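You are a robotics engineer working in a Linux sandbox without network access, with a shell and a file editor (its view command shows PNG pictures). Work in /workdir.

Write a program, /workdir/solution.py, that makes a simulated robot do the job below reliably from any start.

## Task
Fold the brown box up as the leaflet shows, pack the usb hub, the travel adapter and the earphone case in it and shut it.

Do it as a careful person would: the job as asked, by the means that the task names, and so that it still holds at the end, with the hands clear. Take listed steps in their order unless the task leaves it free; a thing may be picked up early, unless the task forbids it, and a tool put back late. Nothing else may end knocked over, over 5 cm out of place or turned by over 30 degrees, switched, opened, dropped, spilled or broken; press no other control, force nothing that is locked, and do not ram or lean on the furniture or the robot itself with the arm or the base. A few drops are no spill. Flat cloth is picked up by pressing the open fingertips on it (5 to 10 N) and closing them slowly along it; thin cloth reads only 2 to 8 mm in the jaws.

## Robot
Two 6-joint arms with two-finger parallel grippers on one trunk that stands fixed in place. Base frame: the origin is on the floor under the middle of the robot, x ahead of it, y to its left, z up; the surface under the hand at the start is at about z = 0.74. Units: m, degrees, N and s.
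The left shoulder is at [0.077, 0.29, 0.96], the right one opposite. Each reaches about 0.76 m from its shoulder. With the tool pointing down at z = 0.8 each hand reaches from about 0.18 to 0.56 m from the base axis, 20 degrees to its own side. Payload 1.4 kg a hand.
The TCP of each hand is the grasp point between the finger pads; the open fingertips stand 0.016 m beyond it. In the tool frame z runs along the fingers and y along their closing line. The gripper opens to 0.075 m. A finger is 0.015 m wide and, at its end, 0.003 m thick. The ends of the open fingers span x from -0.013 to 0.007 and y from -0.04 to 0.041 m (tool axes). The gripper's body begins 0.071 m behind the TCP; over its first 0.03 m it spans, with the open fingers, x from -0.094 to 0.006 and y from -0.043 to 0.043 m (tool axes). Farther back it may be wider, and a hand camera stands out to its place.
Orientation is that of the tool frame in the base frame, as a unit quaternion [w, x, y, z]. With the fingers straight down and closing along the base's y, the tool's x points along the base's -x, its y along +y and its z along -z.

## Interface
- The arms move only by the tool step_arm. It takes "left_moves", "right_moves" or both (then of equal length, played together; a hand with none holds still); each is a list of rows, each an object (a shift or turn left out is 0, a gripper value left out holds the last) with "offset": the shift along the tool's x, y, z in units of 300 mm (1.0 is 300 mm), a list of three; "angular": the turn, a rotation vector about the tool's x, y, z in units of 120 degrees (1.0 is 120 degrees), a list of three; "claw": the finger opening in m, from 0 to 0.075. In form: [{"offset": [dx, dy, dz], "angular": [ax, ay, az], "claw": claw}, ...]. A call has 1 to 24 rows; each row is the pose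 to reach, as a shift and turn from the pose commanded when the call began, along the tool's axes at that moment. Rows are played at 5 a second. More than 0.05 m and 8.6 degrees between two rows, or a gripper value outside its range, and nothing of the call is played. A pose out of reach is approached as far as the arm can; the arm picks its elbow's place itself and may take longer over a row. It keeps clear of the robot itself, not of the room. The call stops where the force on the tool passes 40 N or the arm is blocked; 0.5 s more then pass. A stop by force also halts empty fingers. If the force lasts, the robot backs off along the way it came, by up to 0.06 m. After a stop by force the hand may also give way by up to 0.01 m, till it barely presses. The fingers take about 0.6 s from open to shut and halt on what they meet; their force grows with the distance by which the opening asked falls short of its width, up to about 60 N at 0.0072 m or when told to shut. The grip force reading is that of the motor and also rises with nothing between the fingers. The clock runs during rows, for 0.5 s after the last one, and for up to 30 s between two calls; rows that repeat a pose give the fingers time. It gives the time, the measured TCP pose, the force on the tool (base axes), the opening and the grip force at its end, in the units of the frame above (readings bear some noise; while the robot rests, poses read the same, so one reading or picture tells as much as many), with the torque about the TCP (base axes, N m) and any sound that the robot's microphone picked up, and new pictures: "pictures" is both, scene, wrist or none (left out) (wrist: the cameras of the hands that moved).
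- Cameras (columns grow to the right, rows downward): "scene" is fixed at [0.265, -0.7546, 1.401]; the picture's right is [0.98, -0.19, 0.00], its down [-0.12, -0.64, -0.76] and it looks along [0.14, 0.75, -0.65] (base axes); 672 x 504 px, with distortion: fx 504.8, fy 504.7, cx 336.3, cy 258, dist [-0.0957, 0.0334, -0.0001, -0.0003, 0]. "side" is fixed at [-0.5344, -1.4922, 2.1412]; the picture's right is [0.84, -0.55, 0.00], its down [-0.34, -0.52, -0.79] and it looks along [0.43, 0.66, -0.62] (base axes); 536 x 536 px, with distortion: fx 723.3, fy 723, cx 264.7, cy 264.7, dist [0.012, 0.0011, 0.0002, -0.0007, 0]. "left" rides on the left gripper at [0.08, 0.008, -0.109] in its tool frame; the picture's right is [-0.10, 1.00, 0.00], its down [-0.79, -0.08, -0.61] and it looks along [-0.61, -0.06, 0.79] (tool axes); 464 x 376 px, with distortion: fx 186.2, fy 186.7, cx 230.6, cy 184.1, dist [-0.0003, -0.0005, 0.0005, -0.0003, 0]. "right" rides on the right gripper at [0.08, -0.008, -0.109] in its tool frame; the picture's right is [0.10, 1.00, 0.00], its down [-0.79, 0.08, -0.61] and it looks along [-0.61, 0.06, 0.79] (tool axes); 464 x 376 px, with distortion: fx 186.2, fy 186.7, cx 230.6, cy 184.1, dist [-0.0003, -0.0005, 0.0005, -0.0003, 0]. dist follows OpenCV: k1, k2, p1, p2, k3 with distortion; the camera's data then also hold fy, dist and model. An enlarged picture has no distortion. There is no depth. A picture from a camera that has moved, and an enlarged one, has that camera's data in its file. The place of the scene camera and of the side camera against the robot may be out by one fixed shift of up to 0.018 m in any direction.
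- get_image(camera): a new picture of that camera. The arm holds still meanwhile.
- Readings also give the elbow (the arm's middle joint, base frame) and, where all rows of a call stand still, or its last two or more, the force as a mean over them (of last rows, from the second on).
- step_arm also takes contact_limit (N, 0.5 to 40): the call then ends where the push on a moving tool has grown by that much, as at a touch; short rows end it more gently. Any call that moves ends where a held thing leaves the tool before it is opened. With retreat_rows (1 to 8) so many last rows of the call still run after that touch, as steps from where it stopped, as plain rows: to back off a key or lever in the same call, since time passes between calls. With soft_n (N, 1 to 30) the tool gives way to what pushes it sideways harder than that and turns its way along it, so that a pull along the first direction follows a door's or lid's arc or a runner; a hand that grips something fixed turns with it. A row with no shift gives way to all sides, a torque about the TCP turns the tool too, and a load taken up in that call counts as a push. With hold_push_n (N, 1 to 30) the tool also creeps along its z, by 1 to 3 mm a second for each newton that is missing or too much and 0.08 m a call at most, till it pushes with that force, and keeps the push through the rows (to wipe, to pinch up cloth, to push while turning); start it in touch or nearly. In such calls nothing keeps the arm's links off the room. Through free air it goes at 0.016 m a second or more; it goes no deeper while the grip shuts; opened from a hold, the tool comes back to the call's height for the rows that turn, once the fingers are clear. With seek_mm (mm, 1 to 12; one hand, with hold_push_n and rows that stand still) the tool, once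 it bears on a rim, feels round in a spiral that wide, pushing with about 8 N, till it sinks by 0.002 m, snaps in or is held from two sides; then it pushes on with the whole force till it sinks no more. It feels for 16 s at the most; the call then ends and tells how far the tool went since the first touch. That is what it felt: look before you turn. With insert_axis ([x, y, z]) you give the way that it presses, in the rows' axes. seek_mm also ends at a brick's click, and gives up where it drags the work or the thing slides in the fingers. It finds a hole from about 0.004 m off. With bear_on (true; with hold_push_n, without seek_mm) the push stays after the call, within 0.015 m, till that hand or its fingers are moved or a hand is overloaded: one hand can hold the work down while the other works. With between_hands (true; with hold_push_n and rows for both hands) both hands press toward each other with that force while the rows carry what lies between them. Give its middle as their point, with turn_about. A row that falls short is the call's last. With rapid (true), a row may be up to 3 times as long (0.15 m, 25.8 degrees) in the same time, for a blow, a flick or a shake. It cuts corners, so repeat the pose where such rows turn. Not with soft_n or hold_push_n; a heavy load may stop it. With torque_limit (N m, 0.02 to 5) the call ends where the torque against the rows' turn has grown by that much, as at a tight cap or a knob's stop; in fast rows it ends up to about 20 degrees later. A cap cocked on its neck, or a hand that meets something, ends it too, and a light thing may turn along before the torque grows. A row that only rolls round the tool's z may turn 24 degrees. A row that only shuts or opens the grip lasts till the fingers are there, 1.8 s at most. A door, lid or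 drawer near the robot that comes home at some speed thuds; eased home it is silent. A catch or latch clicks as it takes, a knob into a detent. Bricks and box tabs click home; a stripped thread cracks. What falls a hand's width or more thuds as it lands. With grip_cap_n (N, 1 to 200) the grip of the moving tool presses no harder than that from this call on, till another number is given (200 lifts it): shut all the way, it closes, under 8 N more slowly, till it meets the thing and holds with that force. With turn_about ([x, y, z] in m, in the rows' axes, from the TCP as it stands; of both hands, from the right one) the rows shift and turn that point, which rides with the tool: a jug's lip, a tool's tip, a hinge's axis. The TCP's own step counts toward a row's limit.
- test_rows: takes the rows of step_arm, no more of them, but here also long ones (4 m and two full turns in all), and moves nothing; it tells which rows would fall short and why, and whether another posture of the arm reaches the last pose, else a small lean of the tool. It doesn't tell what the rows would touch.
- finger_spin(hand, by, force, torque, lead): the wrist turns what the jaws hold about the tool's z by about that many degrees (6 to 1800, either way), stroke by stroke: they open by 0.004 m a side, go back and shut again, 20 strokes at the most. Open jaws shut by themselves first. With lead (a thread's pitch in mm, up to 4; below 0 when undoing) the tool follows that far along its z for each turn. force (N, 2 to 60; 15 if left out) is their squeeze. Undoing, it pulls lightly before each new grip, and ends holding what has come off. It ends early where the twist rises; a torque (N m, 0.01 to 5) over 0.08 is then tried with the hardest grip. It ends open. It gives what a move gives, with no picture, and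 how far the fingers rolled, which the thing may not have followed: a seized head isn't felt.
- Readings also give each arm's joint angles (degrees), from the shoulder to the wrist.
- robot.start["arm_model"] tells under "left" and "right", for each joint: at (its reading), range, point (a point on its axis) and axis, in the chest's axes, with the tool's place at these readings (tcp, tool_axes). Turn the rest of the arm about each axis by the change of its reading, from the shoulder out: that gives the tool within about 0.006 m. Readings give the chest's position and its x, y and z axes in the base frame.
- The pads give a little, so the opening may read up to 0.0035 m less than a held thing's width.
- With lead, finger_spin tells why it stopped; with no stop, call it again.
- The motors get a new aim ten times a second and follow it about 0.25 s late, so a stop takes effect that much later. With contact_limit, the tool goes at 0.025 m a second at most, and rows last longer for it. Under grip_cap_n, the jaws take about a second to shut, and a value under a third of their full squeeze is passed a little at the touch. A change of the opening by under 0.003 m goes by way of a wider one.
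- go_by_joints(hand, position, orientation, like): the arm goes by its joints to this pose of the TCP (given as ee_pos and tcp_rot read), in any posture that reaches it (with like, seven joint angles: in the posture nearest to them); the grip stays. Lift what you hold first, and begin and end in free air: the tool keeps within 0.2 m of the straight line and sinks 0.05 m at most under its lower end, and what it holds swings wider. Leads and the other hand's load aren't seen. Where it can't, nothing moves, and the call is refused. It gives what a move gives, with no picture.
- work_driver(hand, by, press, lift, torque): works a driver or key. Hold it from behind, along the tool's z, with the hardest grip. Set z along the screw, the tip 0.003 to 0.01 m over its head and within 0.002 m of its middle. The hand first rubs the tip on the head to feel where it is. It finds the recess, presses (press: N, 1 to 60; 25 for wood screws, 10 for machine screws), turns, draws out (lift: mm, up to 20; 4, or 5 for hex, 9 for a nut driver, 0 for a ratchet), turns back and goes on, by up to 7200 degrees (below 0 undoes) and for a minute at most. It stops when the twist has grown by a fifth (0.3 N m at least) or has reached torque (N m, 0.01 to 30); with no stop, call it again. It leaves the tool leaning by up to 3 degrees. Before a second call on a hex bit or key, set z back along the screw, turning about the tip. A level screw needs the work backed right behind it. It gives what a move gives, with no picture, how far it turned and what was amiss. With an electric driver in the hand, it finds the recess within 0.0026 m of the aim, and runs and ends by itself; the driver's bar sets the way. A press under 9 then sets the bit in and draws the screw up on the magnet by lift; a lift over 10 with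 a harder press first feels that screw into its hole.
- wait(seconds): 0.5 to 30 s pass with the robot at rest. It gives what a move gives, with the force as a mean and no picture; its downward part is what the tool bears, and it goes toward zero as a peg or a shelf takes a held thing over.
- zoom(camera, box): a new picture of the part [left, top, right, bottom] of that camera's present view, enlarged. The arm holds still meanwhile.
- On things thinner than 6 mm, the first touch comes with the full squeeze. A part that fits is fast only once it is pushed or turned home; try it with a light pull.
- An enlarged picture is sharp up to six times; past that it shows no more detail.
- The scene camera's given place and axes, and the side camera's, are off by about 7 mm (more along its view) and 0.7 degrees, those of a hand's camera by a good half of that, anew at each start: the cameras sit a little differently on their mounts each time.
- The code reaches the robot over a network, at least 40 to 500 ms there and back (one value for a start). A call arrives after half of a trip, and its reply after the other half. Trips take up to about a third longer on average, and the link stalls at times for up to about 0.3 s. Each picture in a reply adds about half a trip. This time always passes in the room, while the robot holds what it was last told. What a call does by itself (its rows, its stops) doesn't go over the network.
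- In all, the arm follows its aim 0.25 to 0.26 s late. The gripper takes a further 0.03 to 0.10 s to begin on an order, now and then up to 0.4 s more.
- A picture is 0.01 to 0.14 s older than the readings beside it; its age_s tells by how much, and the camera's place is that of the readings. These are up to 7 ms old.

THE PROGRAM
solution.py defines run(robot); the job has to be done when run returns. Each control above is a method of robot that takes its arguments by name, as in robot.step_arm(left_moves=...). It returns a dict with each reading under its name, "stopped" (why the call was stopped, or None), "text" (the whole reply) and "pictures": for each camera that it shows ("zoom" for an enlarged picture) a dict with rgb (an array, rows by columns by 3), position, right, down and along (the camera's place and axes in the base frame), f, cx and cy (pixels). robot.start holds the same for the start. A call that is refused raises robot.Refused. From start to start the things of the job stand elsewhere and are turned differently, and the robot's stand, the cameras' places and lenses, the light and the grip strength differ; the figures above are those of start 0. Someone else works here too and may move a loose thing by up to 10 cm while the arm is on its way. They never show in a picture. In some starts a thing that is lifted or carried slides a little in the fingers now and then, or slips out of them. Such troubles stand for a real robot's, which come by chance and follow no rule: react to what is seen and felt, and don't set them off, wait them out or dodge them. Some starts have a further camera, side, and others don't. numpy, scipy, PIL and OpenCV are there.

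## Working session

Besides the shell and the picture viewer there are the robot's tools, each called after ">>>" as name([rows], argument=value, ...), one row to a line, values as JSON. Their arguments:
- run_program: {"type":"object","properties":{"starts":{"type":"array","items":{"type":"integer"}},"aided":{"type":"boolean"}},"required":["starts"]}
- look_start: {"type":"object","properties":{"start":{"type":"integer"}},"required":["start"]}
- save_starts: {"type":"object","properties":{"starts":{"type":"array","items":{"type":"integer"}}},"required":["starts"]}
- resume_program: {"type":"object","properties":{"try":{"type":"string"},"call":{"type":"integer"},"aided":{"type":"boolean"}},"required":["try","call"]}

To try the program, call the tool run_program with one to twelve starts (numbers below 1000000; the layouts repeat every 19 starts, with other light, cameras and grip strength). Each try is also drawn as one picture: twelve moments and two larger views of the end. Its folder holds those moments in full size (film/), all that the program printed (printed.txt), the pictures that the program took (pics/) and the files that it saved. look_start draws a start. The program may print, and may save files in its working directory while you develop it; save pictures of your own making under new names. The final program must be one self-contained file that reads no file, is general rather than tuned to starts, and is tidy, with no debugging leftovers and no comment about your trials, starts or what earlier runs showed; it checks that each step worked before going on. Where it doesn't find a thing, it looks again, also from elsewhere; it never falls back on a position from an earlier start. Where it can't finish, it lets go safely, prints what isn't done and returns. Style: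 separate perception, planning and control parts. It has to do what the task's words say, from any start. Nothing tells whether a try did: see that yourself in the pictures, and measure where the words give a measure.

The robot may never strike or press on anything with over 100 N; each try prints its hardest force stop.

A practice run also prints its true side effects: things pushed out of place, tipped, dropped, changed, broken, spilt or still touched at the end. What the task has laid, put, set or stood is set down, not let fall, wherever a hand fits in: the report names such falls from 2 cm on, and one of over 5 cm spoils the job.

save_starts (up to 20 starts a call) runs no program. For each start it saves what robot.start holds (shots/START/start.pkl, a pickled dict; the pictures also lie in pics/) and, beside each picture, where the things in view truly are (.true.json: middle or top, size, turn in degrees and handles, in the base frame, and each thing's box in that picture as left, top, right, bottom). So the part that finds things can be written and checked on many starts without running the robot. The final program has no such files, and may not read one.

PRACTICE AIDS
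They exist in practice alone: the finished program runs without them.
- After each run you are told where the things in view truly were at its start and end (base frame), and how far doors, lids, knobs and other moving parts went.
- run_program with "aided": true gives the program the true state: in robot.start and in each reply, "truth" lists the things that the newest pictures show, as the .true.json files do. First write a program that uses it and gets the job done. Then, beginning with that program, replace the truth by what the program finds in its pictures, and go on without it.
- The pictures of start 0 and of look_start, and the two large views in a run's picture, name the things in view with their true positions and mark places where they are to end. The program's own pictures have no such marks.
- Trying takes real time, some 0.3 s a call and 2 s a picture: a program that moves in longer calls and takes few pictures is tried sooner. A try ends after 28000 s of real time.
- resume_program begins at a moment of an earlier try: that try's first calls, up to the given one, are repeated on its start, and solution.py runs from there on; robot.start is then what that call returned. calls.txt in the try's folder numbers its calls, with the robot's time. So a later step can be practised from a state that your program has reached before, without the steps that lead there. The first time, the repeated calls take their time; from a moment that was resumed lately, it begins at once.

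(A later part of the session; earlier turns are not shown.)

View /workdir/pics/sheet0.png

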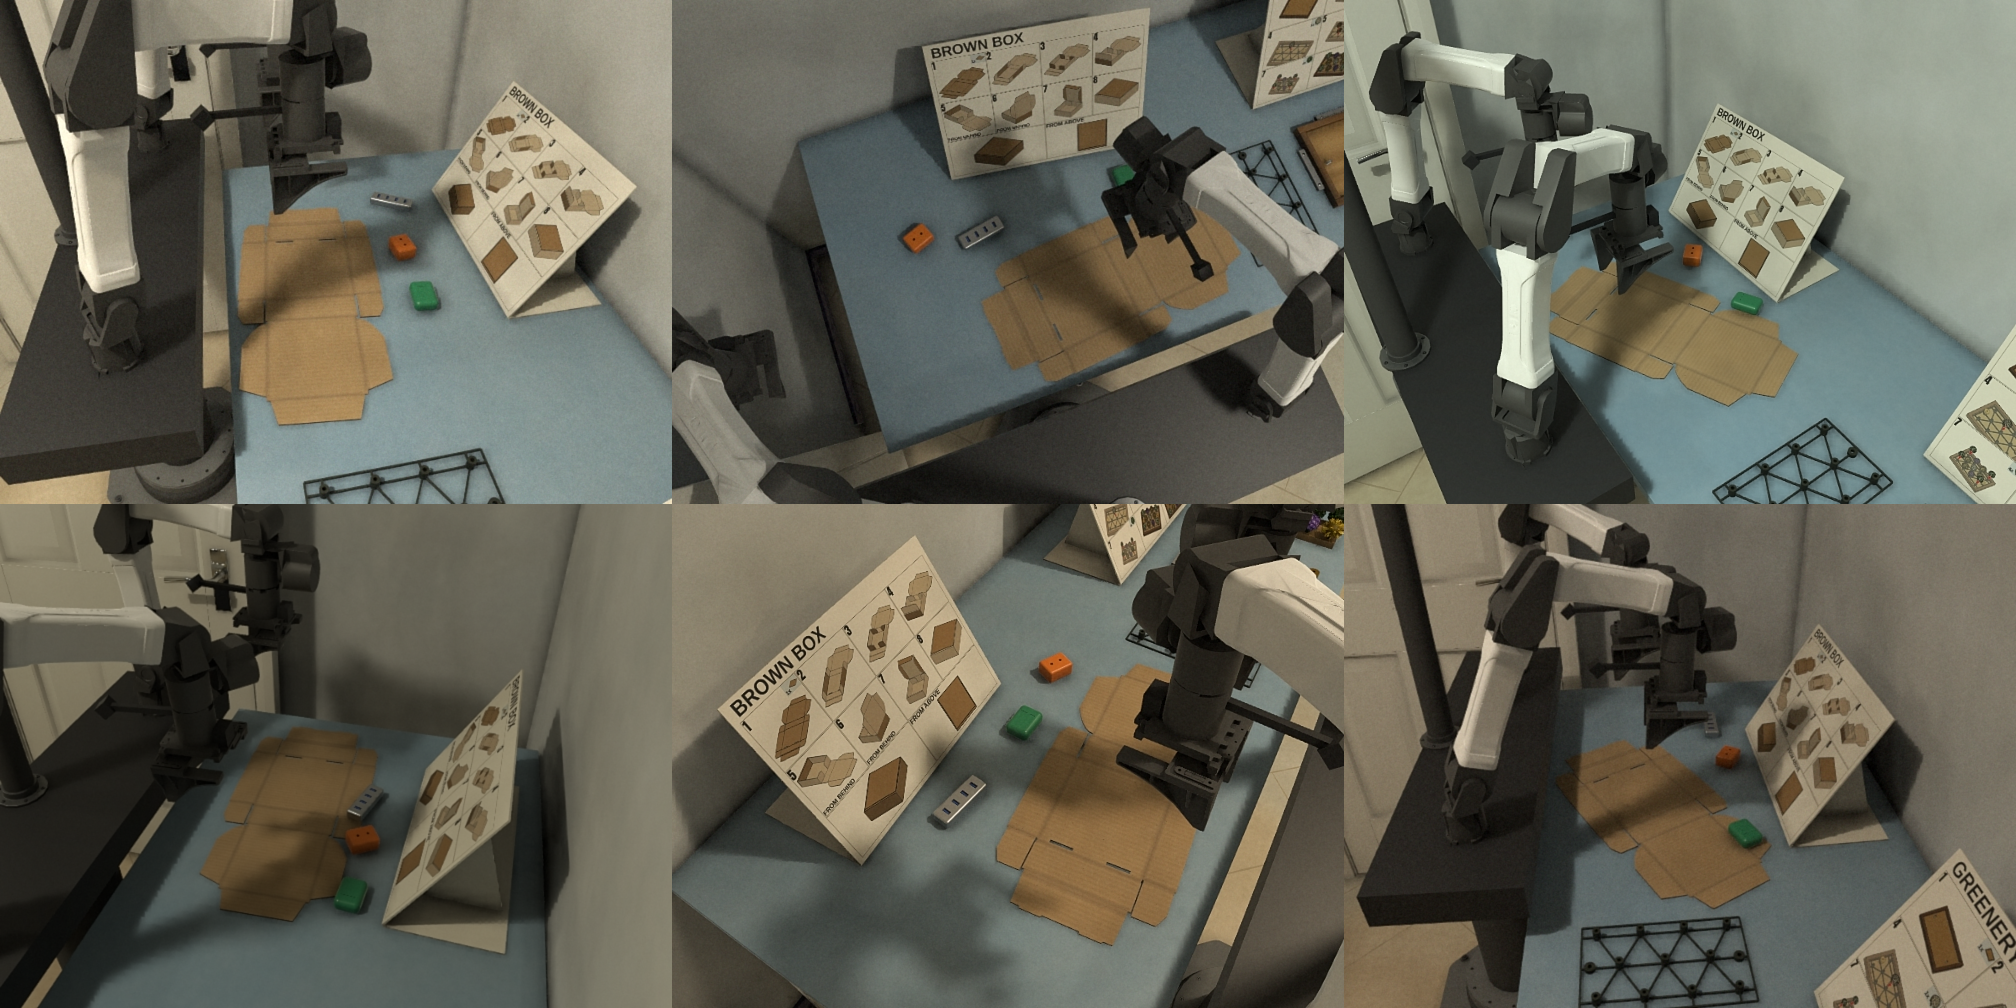

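View /workdir/pics/sheet1.png

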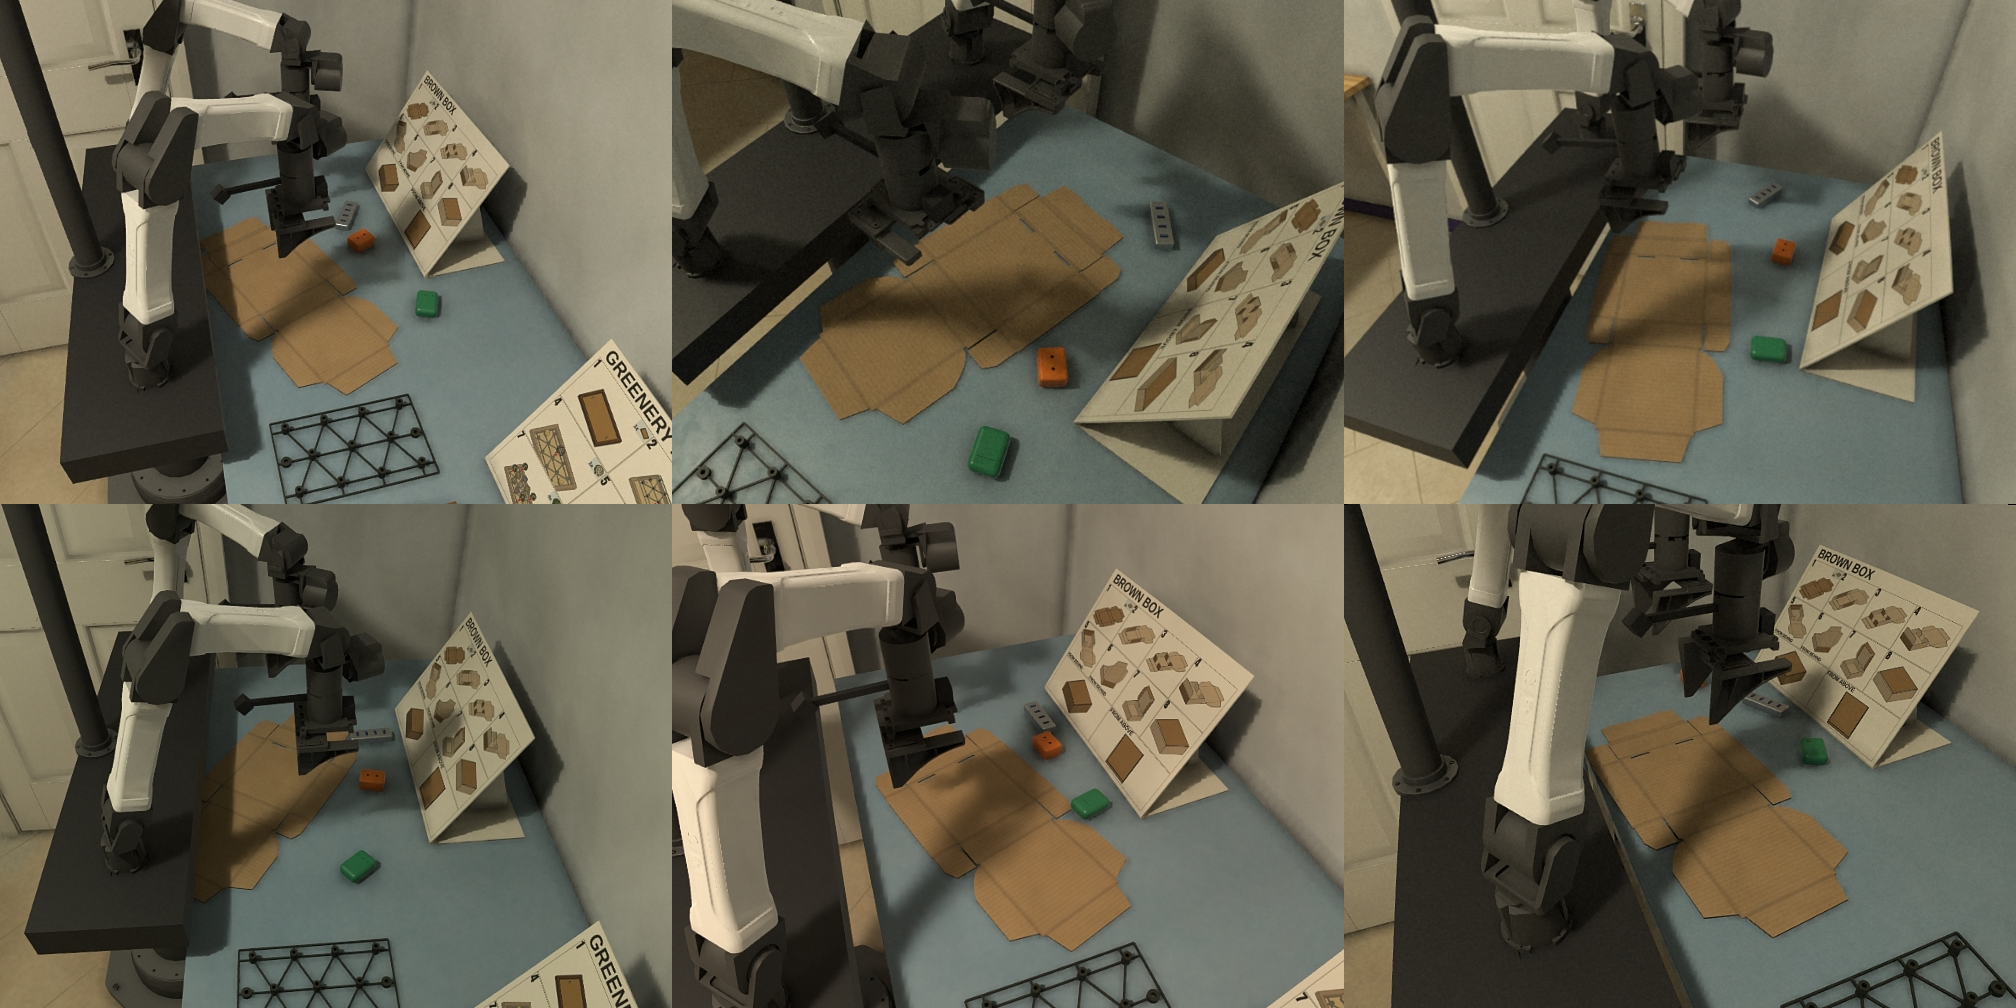

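View /workdir/pics/sheet2.png

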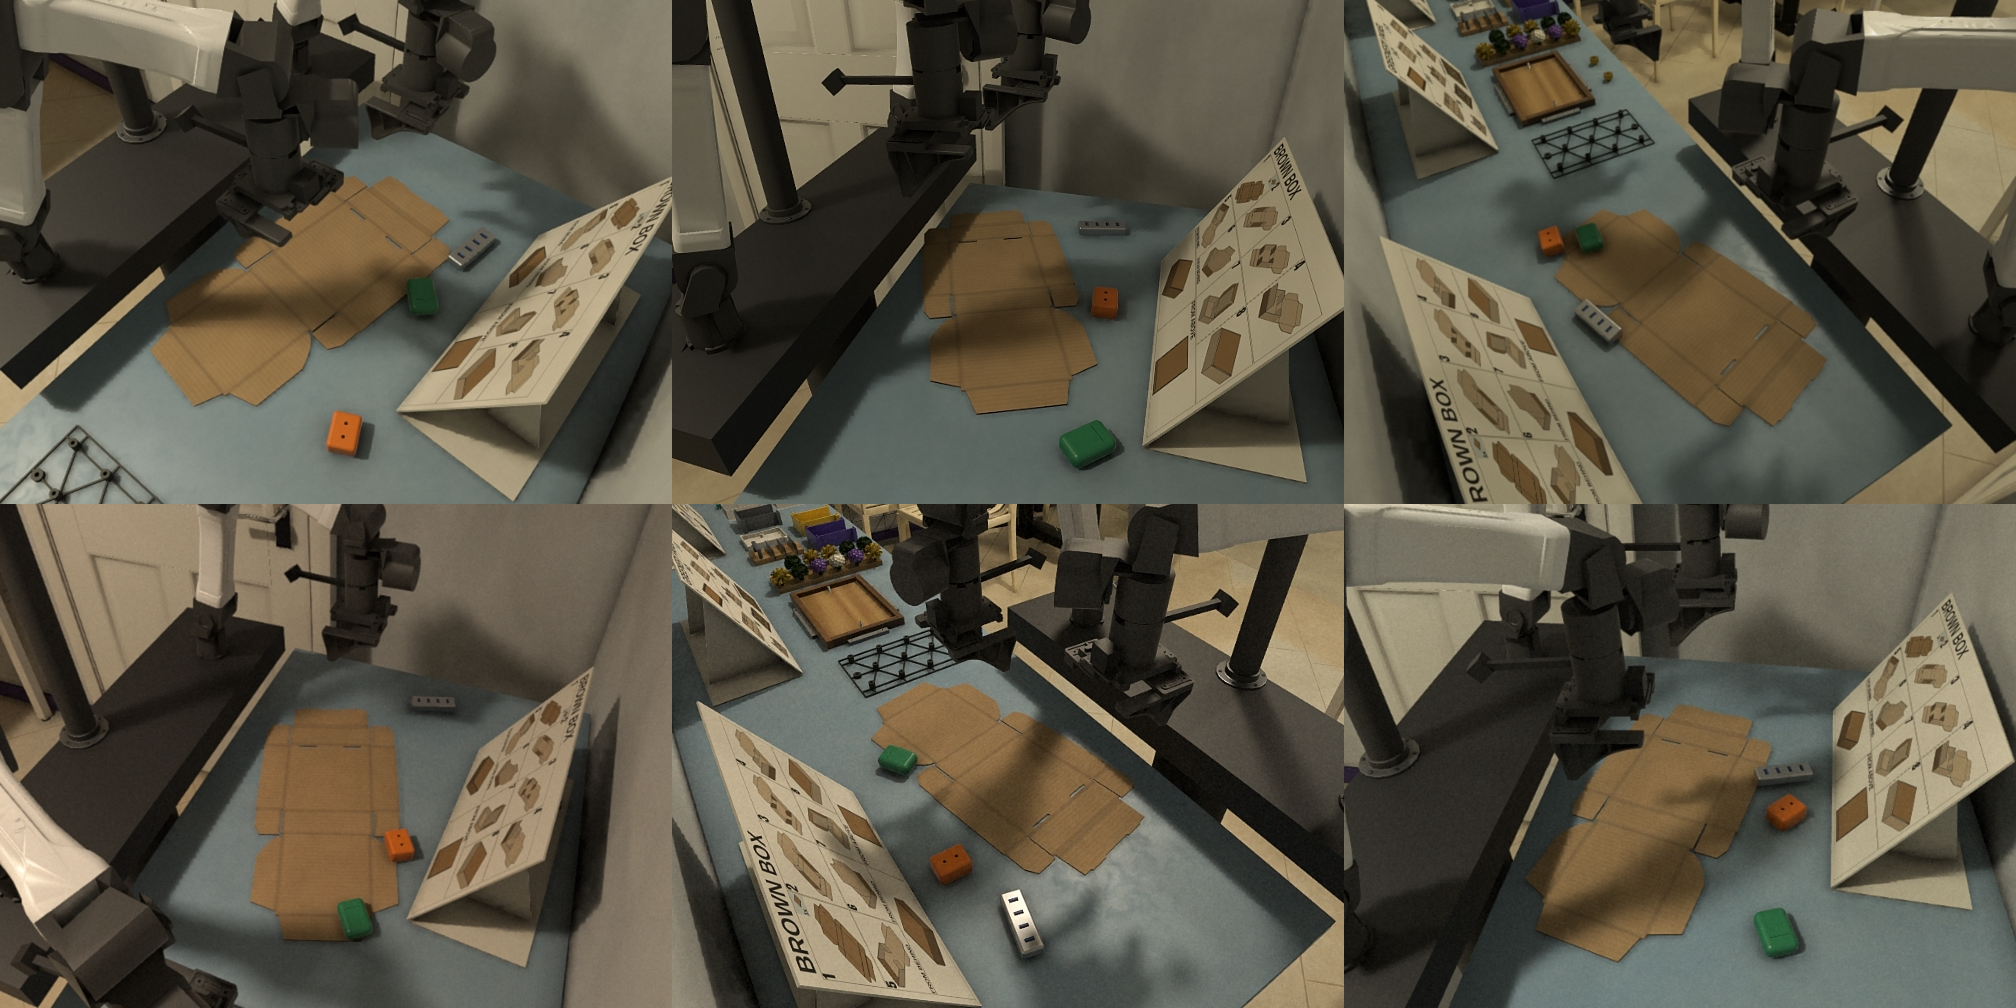

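```bash
cd /workdir; cat > solution.py <<'EOF'
import numpy as np, pickle
from PIL import Image
def run(robot):
    C=[(120,228),(165,175),(208,130),(243,95),(133,270),(205,220),(245,175),(272,137),(212,290),(285,200)]
    ims=[]
    for i,(u,v) in enumerate(C):
        r=robot.zoom(camera='scene',box=[u-56,v-42,u+56,v+42])
        ims.append(r['pictures']['zoom']['rgb'])
        Image.fromarray(r['pictures']['zoom']['rgb']).save('z%d.png'%i)
    Image.fromarray(np.vstack([np.hstack(ims[0:2]),np.hstack(ims[2:4])])).save('a.png')
    Image.fromarray(np.vstack([np.hstack(ims[4:7]),np.hstack(ims[7:10])])).save('b.png')
    ims=[]
    for i,(u,v) in enumerate([(420,380),(470,270),(470,200),(380,330)]):
        r=robot.zoom(camera='scene',box=[u-84,v-63,u+84,v+63])
        ims.append(r['pictures']['zoom']['rgb'])
    Image.fromarray(np.vstack([np.hstack(ims[0:2]),np.hstack(ims[2:4])])).save('c.png')
EOF
```

```text
(no output)
```

>>> run_program(starts=[4], aided=true)

```text
start 4: the program ran to its end; ended at 14 s after 14 calls; force stops 0; side effects: none; picture: runs/003_start4/film.png
truly, at the start (base frame, m): brown box middle [0.392, 0.022, 0.741], turned -174.0 degrees; usb hub middle [0.598, 0.122, 0.749], turned 83.0 degrees; brown box inside top [0.392, 0.02, 0.743], turned -174.0 degrees; travel adapter middle [0.613, -0.211, 0.754], turned 64.0 degrees; earphone case middle [0.594, -0.066, 0.752], turned -91.0 degrees; brown box right back ear middle [0.298, -0.101, 0.741], turned to 0.0 degrees (shut 90.0, open 0.0); brown box right lid wing middle [0.32, -0.21, 0.741], turned to 0.0 degrees (shut 90.0, open 0.0); brown box right front ear middle [0.273, 0.122, 0.741], turned to -0.0 degrees (shut 90.0, open 0.0); brown box back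 wall middle [0.405, -0.09, 0.741], turned to -0.0 degrees (shut 90.0, open 0.0); brown box lid middle [0.416, -0.196, 0.741], turned to 0.0 degrees (shut 90.0, open 0.0); brown box right side middle [0.286, 0.01, 0.741], turned to -0.0 degrees (shut 90.0, open 0.0); brown box front wall middle [0.38, 0.133, 0.741], turned to -0.0 degrees (shut 90.0, open 0.0); brown box wall top middle [0.377, 0.162, 0.741], turned to -0.0 degrees (shut 90.0, open 0.0); brown box inner wall middle [0.373, 0.19, 0.741], turned to -0.0 degrees (shut 90.0, open 0.0); brown box lid flap middle [0.428, -0.298, 0.741], turned to 0.0 degrees (shut 90.0, open 0.0); brown box left lid wing middle [0.513, -0.189, 0.741], turned to 0.0 degrees (shut 90.0, open 0.0)
truly, at the end (base frame, m): brown box middle [0.392, 0.022, 0.741], turned -174.0 degrees; usb hub middle [0.598, 0.122, 0.749], turned 83.0 degrees; brown box inside top [0.392, 0.02, 0.743], turned -174.0 degrees; travel adapter middle [0.613, -0.211, 0.754], turned 64.0 degrees; earphone case middle [0.594, -0.066, 0.752], turned -91.0 degrees; brown box right back ear middle [0.298, -0.101, 0.741], turned to 0.0 degrees (shut 90.0, open 0.0); brown box right lid wing middle [0.32, -0.21, 0.741], turned to 0.0 degrees (shut 90.0, open 0.0); brown box right front ear middle [0.273, 0.122, 0.741], turned to -0.0 degrees (shut 90.0, open 0.0); brown box back wall middle [0.405, -0.09, 0.741], turned to -0.0 degrees (shut 90.0, open 0.0); brown box lid middle [0.416, -0.196, 0.741], turned to 0.0 degrees (shut 90.0, open 0.0); brown box right side middle [0.286, 0.01, 0.741], turned to -0.0 degrees (shut 90.0, open 0.0); brown box front wall middle [0.38, 0.133, 0.741], turned to -0.0 degrees (shut 90.0, open 0.0); brown box wall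 top middle [0.377, 0.162, 0.741], turned to -0.0 degrees (shut 90.0, open 0.0); brown box inner wall middle [0.373, 0.19, 0.741], turned to -0.0 degrees (shut 90.0, open 0.0); brown box lid flap middle [0.428, -0.298, 0.741], turned to 0.0 degrees (shut 90.0, open 0.0); brown box left lid wing middle [0.513, -0.189, 0.741], turned to 0.0 degrees (shut 90.0, open 0.0)
truly, parts that move: brown box right back ear turns from 90 (shut) to 0 (open) degrees: 0 at the start, 0 to 0 on the way, 0 at the end; brown box right lid wing turns from 90 (shut) to 0 (open) degrees: 0 at the start, 0 to 0 on the way, 0 at the end; brown box right front ear turns from 90 (shut) to 0 (open) degrees: -0 at the start, -0 to -0 on the way, -0 at the end; brown box back wall turns from 90 (shut) to 0 (open) degrees: -0 at the start, -0 to -0 on the way, -0 at the end; brown box lid turns from 90 (shut) to 0 (open) degrees: 0 at the start, 0 to 0 on the way, 0 at the end; brown box right side turns from 90 (shut) to 0 (open) degrees: -0 at the start, -0 to -0 on the way, -0 at the end; brown box front wall turns from 90 (shut) to 0 (open) degrees: -0 at the start, -0 to -0 on the way, -0 at the end; brown box wall top turns from 90 (shut) to 0 (open) degrees: -0 at the start, -0 to -0 on the way, -0 at the end
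```

View /workdir/runs/003_start4/a.png

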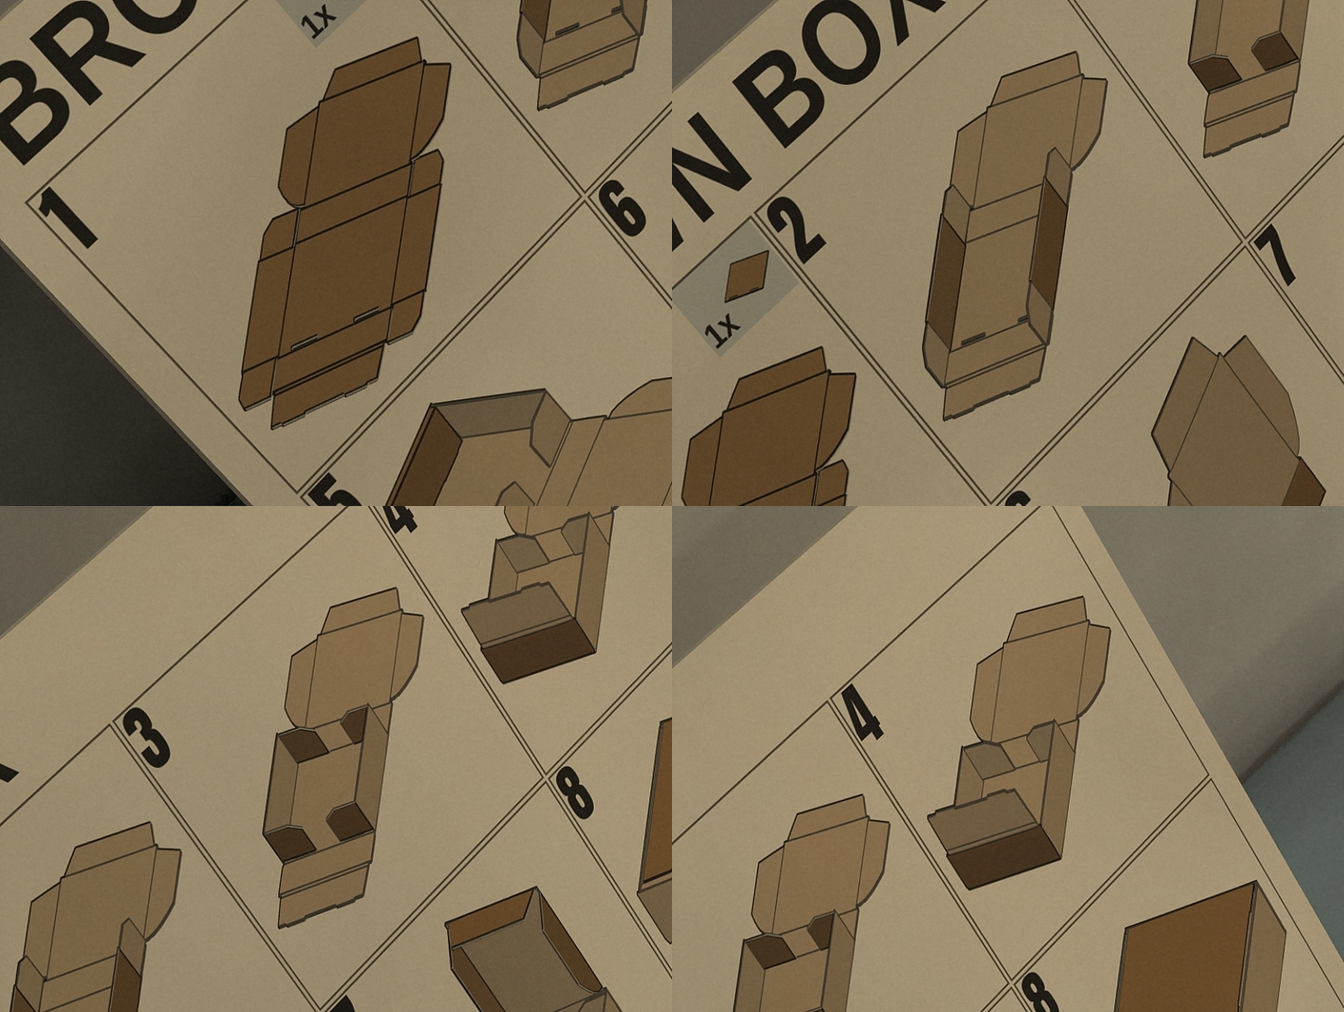

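View /workdir/runs/003_start4/b.png

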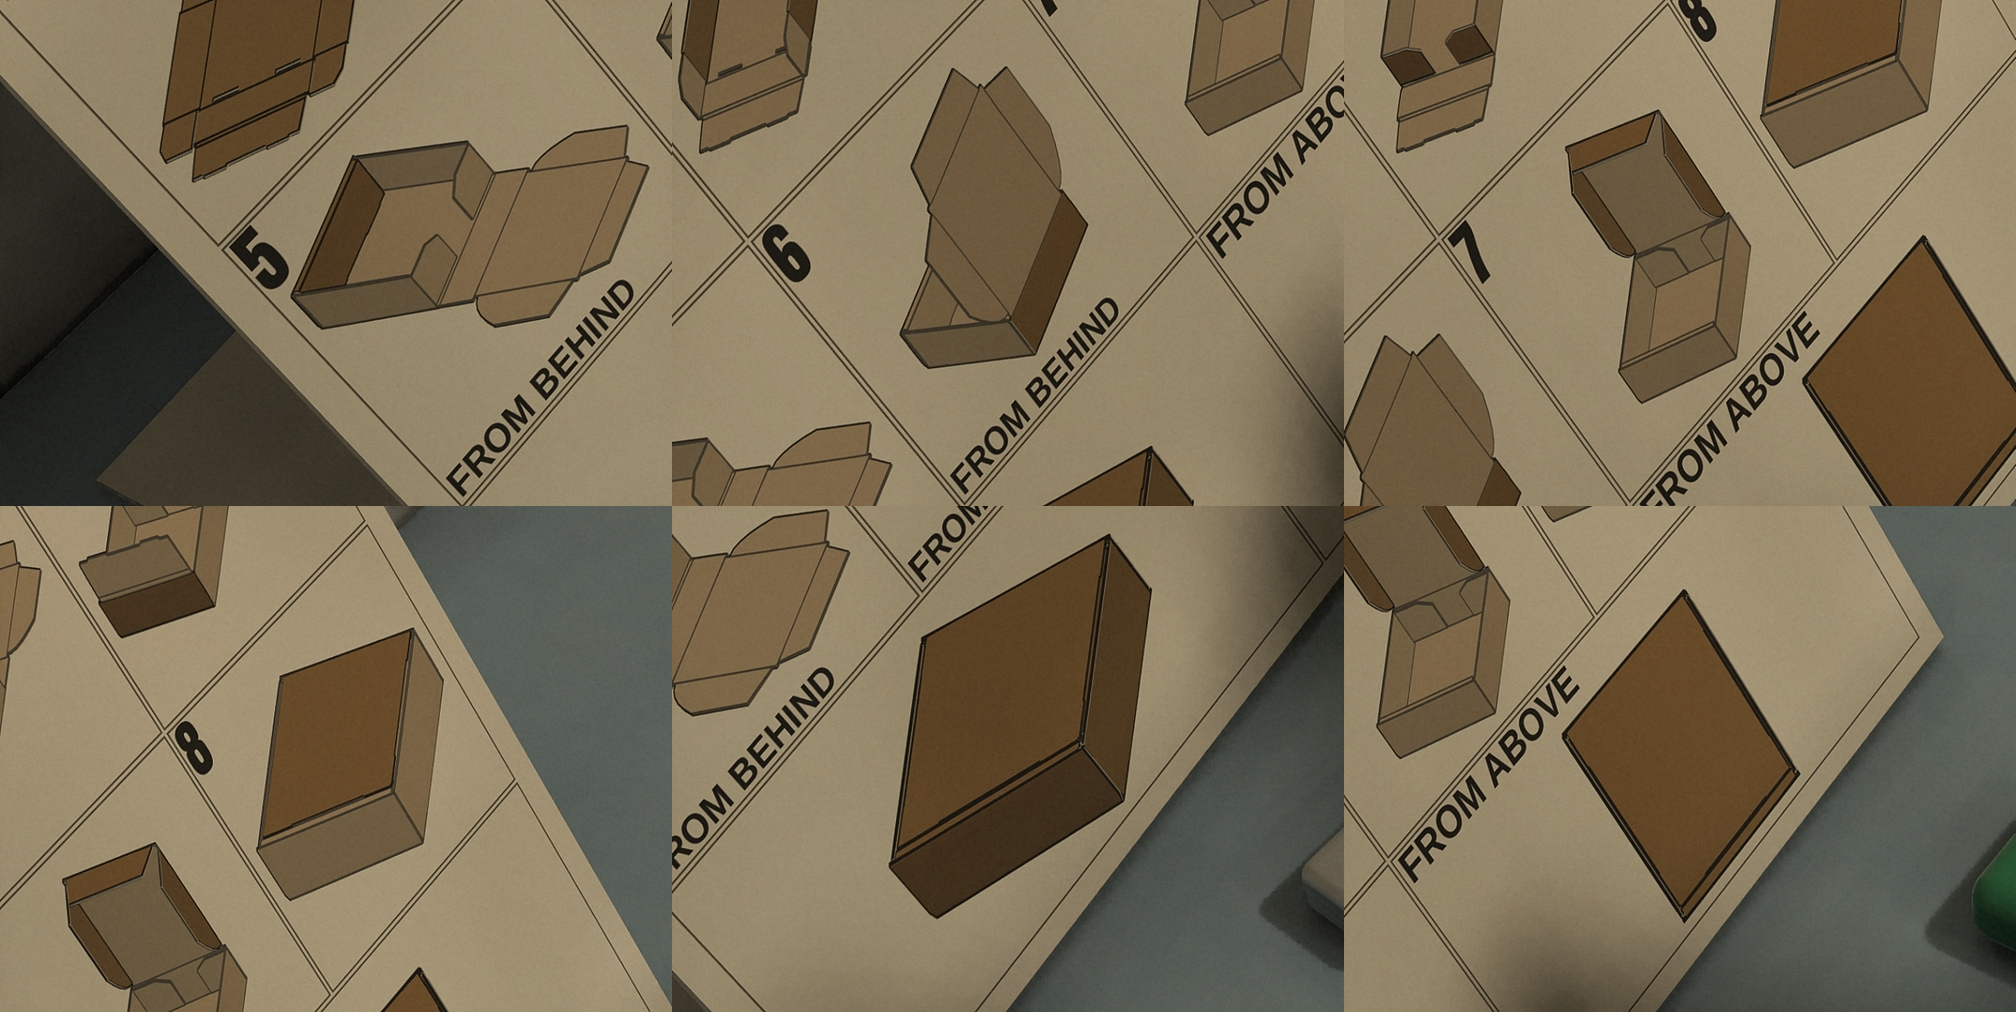

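View /workdir/runs/003_start4/c.png

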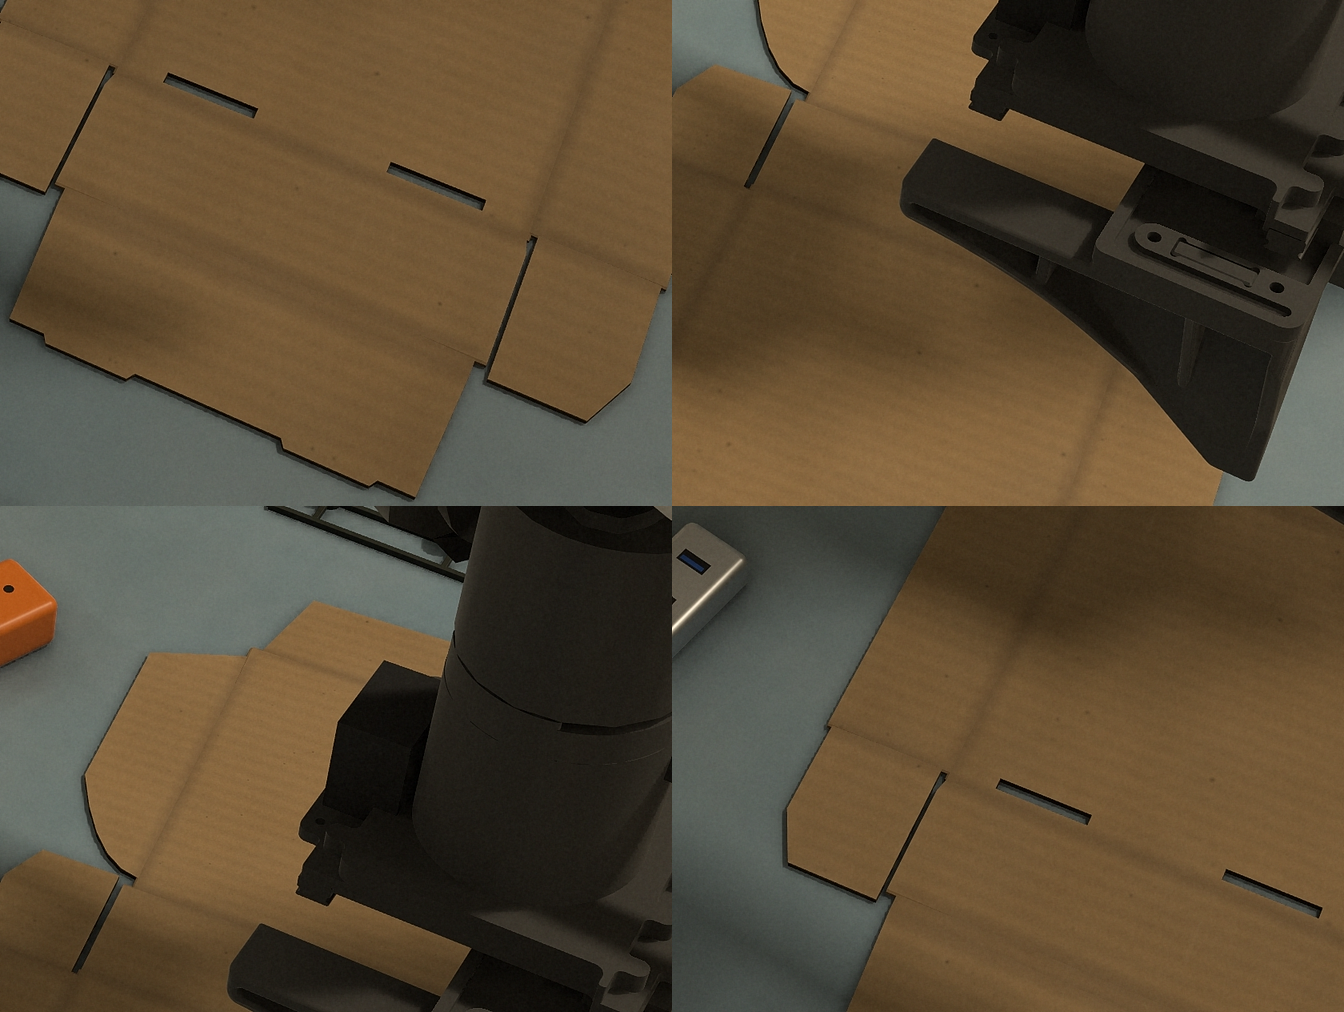

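```bash
cd /workdir; python3 -m pip list 2>/dev/null; cat > t.py <<'EOF'
import pickle, numpy as np, json, glob
from collections import defaultdict
D=defaultdict(list)
for i in range(19):
    T={}
    for f in glob.glob(f'shots/{i}/pics/*.true.json'):
        for t in json.load(open(f))['things']: T[t['name']]=t
    b=T['brown box']; c=np.array(b['centre']); a=np.radians(b['yaw']-180)
    R=np.array([[np.cos(a),-np.sin(a),0],[np.sin(a),np.cos(a),0],[0,0,1]])
    for n,t in T.items():
        if 'pivot' in t:
            D[n].append(np.r_[R.T@(np.array(t['centre'])-c),R.T@(np.array(t['pivot'])-c), R.T@np.array(t['axis'])/1000, R.T@(np.array(t.get('handles',[t['centre']])[0])-c)])
np.set_printoptions(suppress=True,precision=1,linewidth=200)
for n in sorted(D): print(n.ljust(28),len(D[n]),np.mean(D[n],0)*1000)
s=pickle.load(open('shots/0/start.pkl','rb'))
print(s.keys()); print({k:(v if k!='rgb' else v.shape) for k,v in s['pictures']['left'].items()})
for i in range(19):
    s=pickle.load(open(f'shots/{i}/start.pkl','rb'))
    print(i,[(k,p['rgb'].shape[:2],p['f']) for k,p in s['pictures'].items()], s['chest position'], np.round(s['pictures']['side']['position'],2))
EOF
python3 t.py
```

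```text
brown box back wall          19 [  -0.1 -112.2   -0.1   -0.1  -86.5    0.    -1.    -0.     0.    -0.1 -112.2   -0.1]
brown box front wall         19 [  0.2 112.4   0.1   0.   86.7   0.1   1.    0.    0.    0.2 112.4   0.1]
brown box inner wall         18 [  0.1 169.8   0.1   0.2 144.5   0.1   1.    0.    0.    0.2 186.8   0.1]
brown box left back ear      13 [ 106.5 -111.9    0.1  107.6  -83.5    0.    -1.     0.     0.    96.4 -133.9    0.2]
brown box left front ear     11 [107.2 112.6  -0.1 108.   83.3  -0.2   1.    0.    0.   96.9 135.2   0. ]
brown box left lid wing      9 [  96.9 -222.6    0.    77.2 -219.3    0.     0.    -1.     0.   112.  -234.1    0. ]
brown box left side          10 [107.1  -0.2  -0.1  81.5  -0.1   0.1  -0.   -1.    0.  107.1  -0.2  -0.1]
brown box lid                16 [  -0.3 -219.2    0.1   -0.1 -137.4    0.    -1.     0.     0.    -0.3 -219.2    0.1]
brown box lid flap           4 [   0.7 -321.7   -0.3    0.7 -300.7   -0.3   -1.    -0.     0.     0.5 -335.3   -0.3]
brown box right back ear     18 [-107.1 -111.4   -0.1 -107.8  -83.    -0.1   -1.    -0.     0.  -103.  -133.4   -0.1]
brown box right front ear    17 [-107.   112.6   -0.1 -107.8   83.5   -0.1    1.     0.     0.  -102.7  135.2   -0.1]
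brown box right lid wing     17 [ -96.9 -222.3   -0.1  -77.1 -219.2   -0.1   -0.     1.     0.  -112.1 -234.2   -0.1]
brown box right side         17 [-107.2    0.2    0.   -81.5    0.2    0.     0.     1.     0.  -107.2    0.2    0. ]
brown box wall top           18 [  0.1 141.3   0.1   0.2 137.8   0.1   1.    0.    0.    0.1 141.3   0.1]
door lever                   1 [-213.8  631.   280.  -176.7  607.7  279.    -0.1   -1.     0.  -251.5  556.   281. ]
dict_keys(['stopped', 'text', 'clock', 'left_ee_pos', 'left_tcp_rot', 'left_wrist_force', 'left_torque', 'left_width', 'left_gripper_force', 'left_joint angles', 'left_elbow', 'right_ee_pos', 'right_tcp_rot', 'right_wrist_force', 'right_torque', 'right_width', 'right_gripper_force', 'right_joint angles', 'right_elbow', 'chest position', 'chest axes', 'pictures', 'arm_model'])
{'position': array([0.2, 0.1, 1.1]), 'right': array([ 0.1,  1. , -0. ]), 'down': array([ 0.8, -0.1,  0.6]), 'along': array([ 0.6, -0.1, -0.8]), 'f': 186.2, 'cx': 230.6, 'cy': 184.1, 'fy': 186.7, 'dist': array([-0., -0.,  0., -0.,  0.]), 'model': 'radial', 'age_s': 0.033, 'rgb': (376, 464, 3)}
0 [('scene', (504, 672), 504.8), ('right', (376, 464), 186.2), ('left', (376, 464), 186.2), ('side', (536, 536), 723.3)] [-0.0001, 0.0001, 0.96] [-0.5 -1.5  2.1]
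1 [('scene', (504, 672), 545.1), ('right', (376, 464), 186.2), ('left', (376, 464), 186.2), ('side', (536, 536), 723.3)] [-0.0001, 0.0, 0.9601] [ 0.8 -0.9  2.2]
2 [('scene', (504, 672), 620.5), ('right', (376, 464), 186.2), ('left', (376, 464), 186.2), ('side', (536, 536), 574.8)] [-0.0002, 0.0001, 0.96] [ 0.6 -0.7  1.4]
3 [('scene', (504, 672), 620.5), ('right', (376, 464), 186.2), ('left', (376, 464), 186.2), ('side', (536, 536), 723.3)] [-0.0, -0.0001, 0.96] [-0.4 -1.3  2. ]
4 [('scene', (504, 672), 584.1), ('right', (376, 464), 186.2), ('left', (376, 464), 186.2), ('side', (536, 536), 723.3)] [-0.0002, 0.0001, 0.9599] [-0.1 -0.9  1.5]
5 [('scene', (504, 672), 620.5), ('right', (376, 464), 186.2), ('left', (376, 464), 186.2), ('side', (536, 536), 631.7)] [-0.0001, -0.0, 0.9601] [0.2 0.1 1.7]
6 [('scene', (504, 672), 620.5), ('right', (376, 464), 186.2), ('left', (376, 464), 186.2), ('side', (536, 536), 540.3)] [-0.0, 0.0001, 0.9601] [0.2 0.1 1.7]
7 [('scene', (504, 672), 592.6), ('right', (376, 464), 186.2), ('left', (376, 464), 186.2), ('side', (536, 536), 723.3)] [-0.0001, 0.0001, 0.96] [-0.  -0.8  1.8]
8 [('scene', (504, 672), 482.3), ('right', (376, 464), 186.2), ('left', (376, 464), 186.2), ('side', (536, 536), 723.3)] [-0.0, 0.0, 0.9598] [-0.3 -1.1  1.9]
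9 [('scene', (504, 672), 620.5), ('right', (376, 464), 186.2), ('left', (376, 464), 186.2), ('side', (536, 536), 542.4)] [-0.0001, -0.0001, 0.96] [ 0.2 -0.1  1.7]
10 [('scene', (504, 672), 527.6), ('right', (376, 464), 186.2), ('left', (376, 464), 186.2), ('side', (536, 536), 723.3)] [-0.0, -0.0, 0.9598] [ 0.7 -0.6  1.9]
11 [('scene', (504, 672), 533.6), ('right', (376, 464), 186.2), ('left', (376, 464), 186.2), ('side', (536, 536), 723.3)] [0.0001, -0.0001, 0.96] [-0.3 -1.7  1.9]
12 [('scene', (504, 672), 562.8), ('right', (376, 464), 186.2), ('left', (376, 464), 186.2), ('side', (536, 536), 723.3)] [0.0002, -0.0002, 0.9599] [-0.4 -0.7  2.1]
13 [('scene', (504, 672), 520.5), ('right', (376, 464), 186.2), ('left', (376, 464), 186.2), ('side', (536, 536), 723.3)] [-0.0, 0.0001, 0.96] [-0.1 -0.9  1.5]
14 [('scene', (504, 672), 501.7), ('right', (376, 464), 186.2), ('left', (376, 464), 186.2), ('side', (536, 536), 606.5)] [0.0002, -0.0, 0.9599] [ 0.2 -0.2  1.7]
15 [('scene', (504, 672), 598.9), ('right', (376, 464), 186.2), ('left', (376, 464), 186.2), ('side', (536, 536), 723.3)] [0.0, 0.0, 0.96] [-0.2 -0.6  1.9]
16 [('scene', (504, 672), 533.0), ('right', (376, 464), 186.2), ('left', (376, 464), 186.2), ('side', (536, 536), 723.3)] [0.0002, 0.0, 0.9599] [-0.2 -1.   2.1]
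17 [('scene', (504, 672), 569.4), ('right', (376, 464), 186.2), ('left', (376, 464), 186.2), ('side', (536, 536), 723.3)] [-0.0001, -0.0003, 0.96] [-0.6 -1.2  2.1]
18 [('scene', (504, 672), 615.4), ('right', (376, 464), 186.2), ('left', (376, 464), 186.2), ('side', (536, 536), 648.2)] [-0.0001, 0.0001, 0.9601] [0.1 0.2 1.7]
```

```bash
mkdir -p /workdir/dev; cd /workdir/dev; cat > lib0.py <<'EOF'
import numpy as np, pickle, os
from PIL import Image
from scipy.spatial.transform import Rotation as Rot
np.set_printoptions(suppress=True,precision=4,linewidth=200)
def q2R(q): return Rot.from_quat([q[1],q[2],q[3],q[0]]).as_matrix()
def R2q(R):
    q=Rot.from_matrix(R).as_quat(); return [float(q[3]),float(q[0]),float(q[1]),float(q[2])]
def rv(R): return Rot.from_matrix(R).as_rotvec()
def Rv(v): return Rot.from_rotvec(v).as_matrix()
def Rx(a): return Rv([np.radians(a),0,0])
def Ry(a): return Rv([0,np.radians(a),0])
def Rz(a): return Rv([0,0,np.radians(a)])
DOWN=np.diag([-1.,1,-1])
class Bot:
    def __init__(s,robot):
        s.r=robot; s.last=robot.start; s.log=[]
        s.cmd={h:s.pose(h) for h in('left','right')}
    def pose(s,h): return np.array(s.last[h+'_ee_pos']),q2R(s.last[h+'_tcp_rot'])
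    def rec(s,r,tag=''):
        if 'left_ee_pos' in r: s.last=r
        s.log.append((tag,{h:(s.cmd[h][0].copy(),s.cmd[h][1].copy()) for h in s.cmd},r)); return r
    def joints(s,h,p,R,**k):
        r=s.r.go_by_joints(hand=h,position=[float(x) for x in p],orientation=R2q(R),**k)
        s.cmd[h]=(np.array(p,float),R); return s.rec(r,'joints')
    def move(s,goals,step=0.03,ang=7,n=1,hold=0,claw={},**k):
        for h,(p,R) in goals.items():
            p0,R0=s.cmd[h]
            n=max(n,int(np.ceil(np.linalg.norm(p-p0)/step)),int(np.ceil(np.degrees(np.linalg.norm(rv(R0.T@R)))/ang)))
        a={}
        for h,(p,R) in goals.items():
            p0,R0=s.cmd[h]; rows=[]
            for i in list(range(1,n+1))+[n]*hold:
                row={'offset':(R0.T@(p-p0)*i/n/0.3).tolist(),'angular':(np.degrees(rv(R0.T@R))*i/n/120).tolist()}
                if h in claw: row['claw']=claw[h]
                rows.append(row)
            a[h+'_moves']=rows
        r=s.r.step_arm(**a,**k)
        for h,(p,R) in goals.items(): s.cmd[h]=(np.array(p,float),R)
        return s.rec(r,'move')
    def show(s,h,tag=''):
        p,R=s.pose(h); c,Rc=s.cmd[h]
        print(tag,h,'t',s.last['clock'],'p',p,'err mm',np.round((p-c)*1000,1),'deg',np.round(np.degrees(rv(R@Rc.T)),1),'F',s.last[h+'_wrist_force'],'w',s.last[h+'_width'],s.last['stopped'])
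    def zoom(s,cam,box):
        return s.rec(s.r.zoom(camera=cam,box=[float(x) for x in box]),'zoom')['pictures']['zoom']
    def img(s,cam):
        return s.rec(s.r.get_image(camera=cam),'img')['pictures'][cam]
    def save(s): pickle.dump(s.log,open('log.pkl','wb'))
EOF
cat > e1.py <<'EOF'
def run(robot):
    import sys,time
    print(os.getcwd(), os.path.exists('/workdir/dev/lib0.py'), [x for x in dir(robot) if not x.startswith('__')])
    b=Bot(robot)
    A=np.array
    r=b.move({'left':(A([0.3,0.45,0.95]),DOWN),'right':(A([0.3,-0.5,0.95]),DOWN)}); b.show('left'); b.show('right')
    print(r['text']); print(r.keys())
    # blank close ups
    for u in (280,420,560):
        for v in (170,280):
            b.zoom('scene',[u-80+20,v-60+60,u+80+20,v+60+60])
    b.img('scene')
    r=b.joints('left',[0.35,0.1,0.9],DOWN); b.show('left'); print(r['text'])
    for p in ([0.35,0.0,0.9],[0.35,0.0,0.85],[0.35,0.0,0.8],[0.35,0,0.85],[0.40,0,0.85],[0.35,0,0.85],[0.35,0.05,0.85],[0.35,0.0,0.85]):
        b.move({'left':(A(p),DOWN)},pictures='wrist'); b.show('left')
    print(b.last.keys())
    for i in range(6):
        b.move({'left':(A([0.35,0.0,0.85+0.002*(i+1)]),DOWN)}); b.show('left')
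    for i in range(6):
        b.move({'left':(A([0.35+0.002*(i+1),0.0,0.862]),DOWN)}); b.show('left')
    for i in range(6):
        b.move({'left':(A([0.362,0.002*(i+1),0.862]),DOWN)}); b.show('left')
    b.move({'left':(A([0.36,0.2,0.80]),DOWN)},claw={'left':0},pictures='both'); b.show('left')
    r=b.move({'left':(A([0.36,0.2,0.73]),DOWN)},contact_limit=5,step=0.01); b.show('left'); print(r['text'])
    r=b.rec(robot.step_arm(left_moves=[{}])); b.show('left')
    r=b.rec(robot.step_arm(left_moves=[{'offset':[0,0,-0.1]}])); b.show('left')
    print(robot.test_rows(left_moves=[{'offset':[-1,0,0]},{'offset':[-2,0,0]}]))
    b.save()
EOF
cat lib0.py e1.py > ../solution.py
```

```text
(no output)
```

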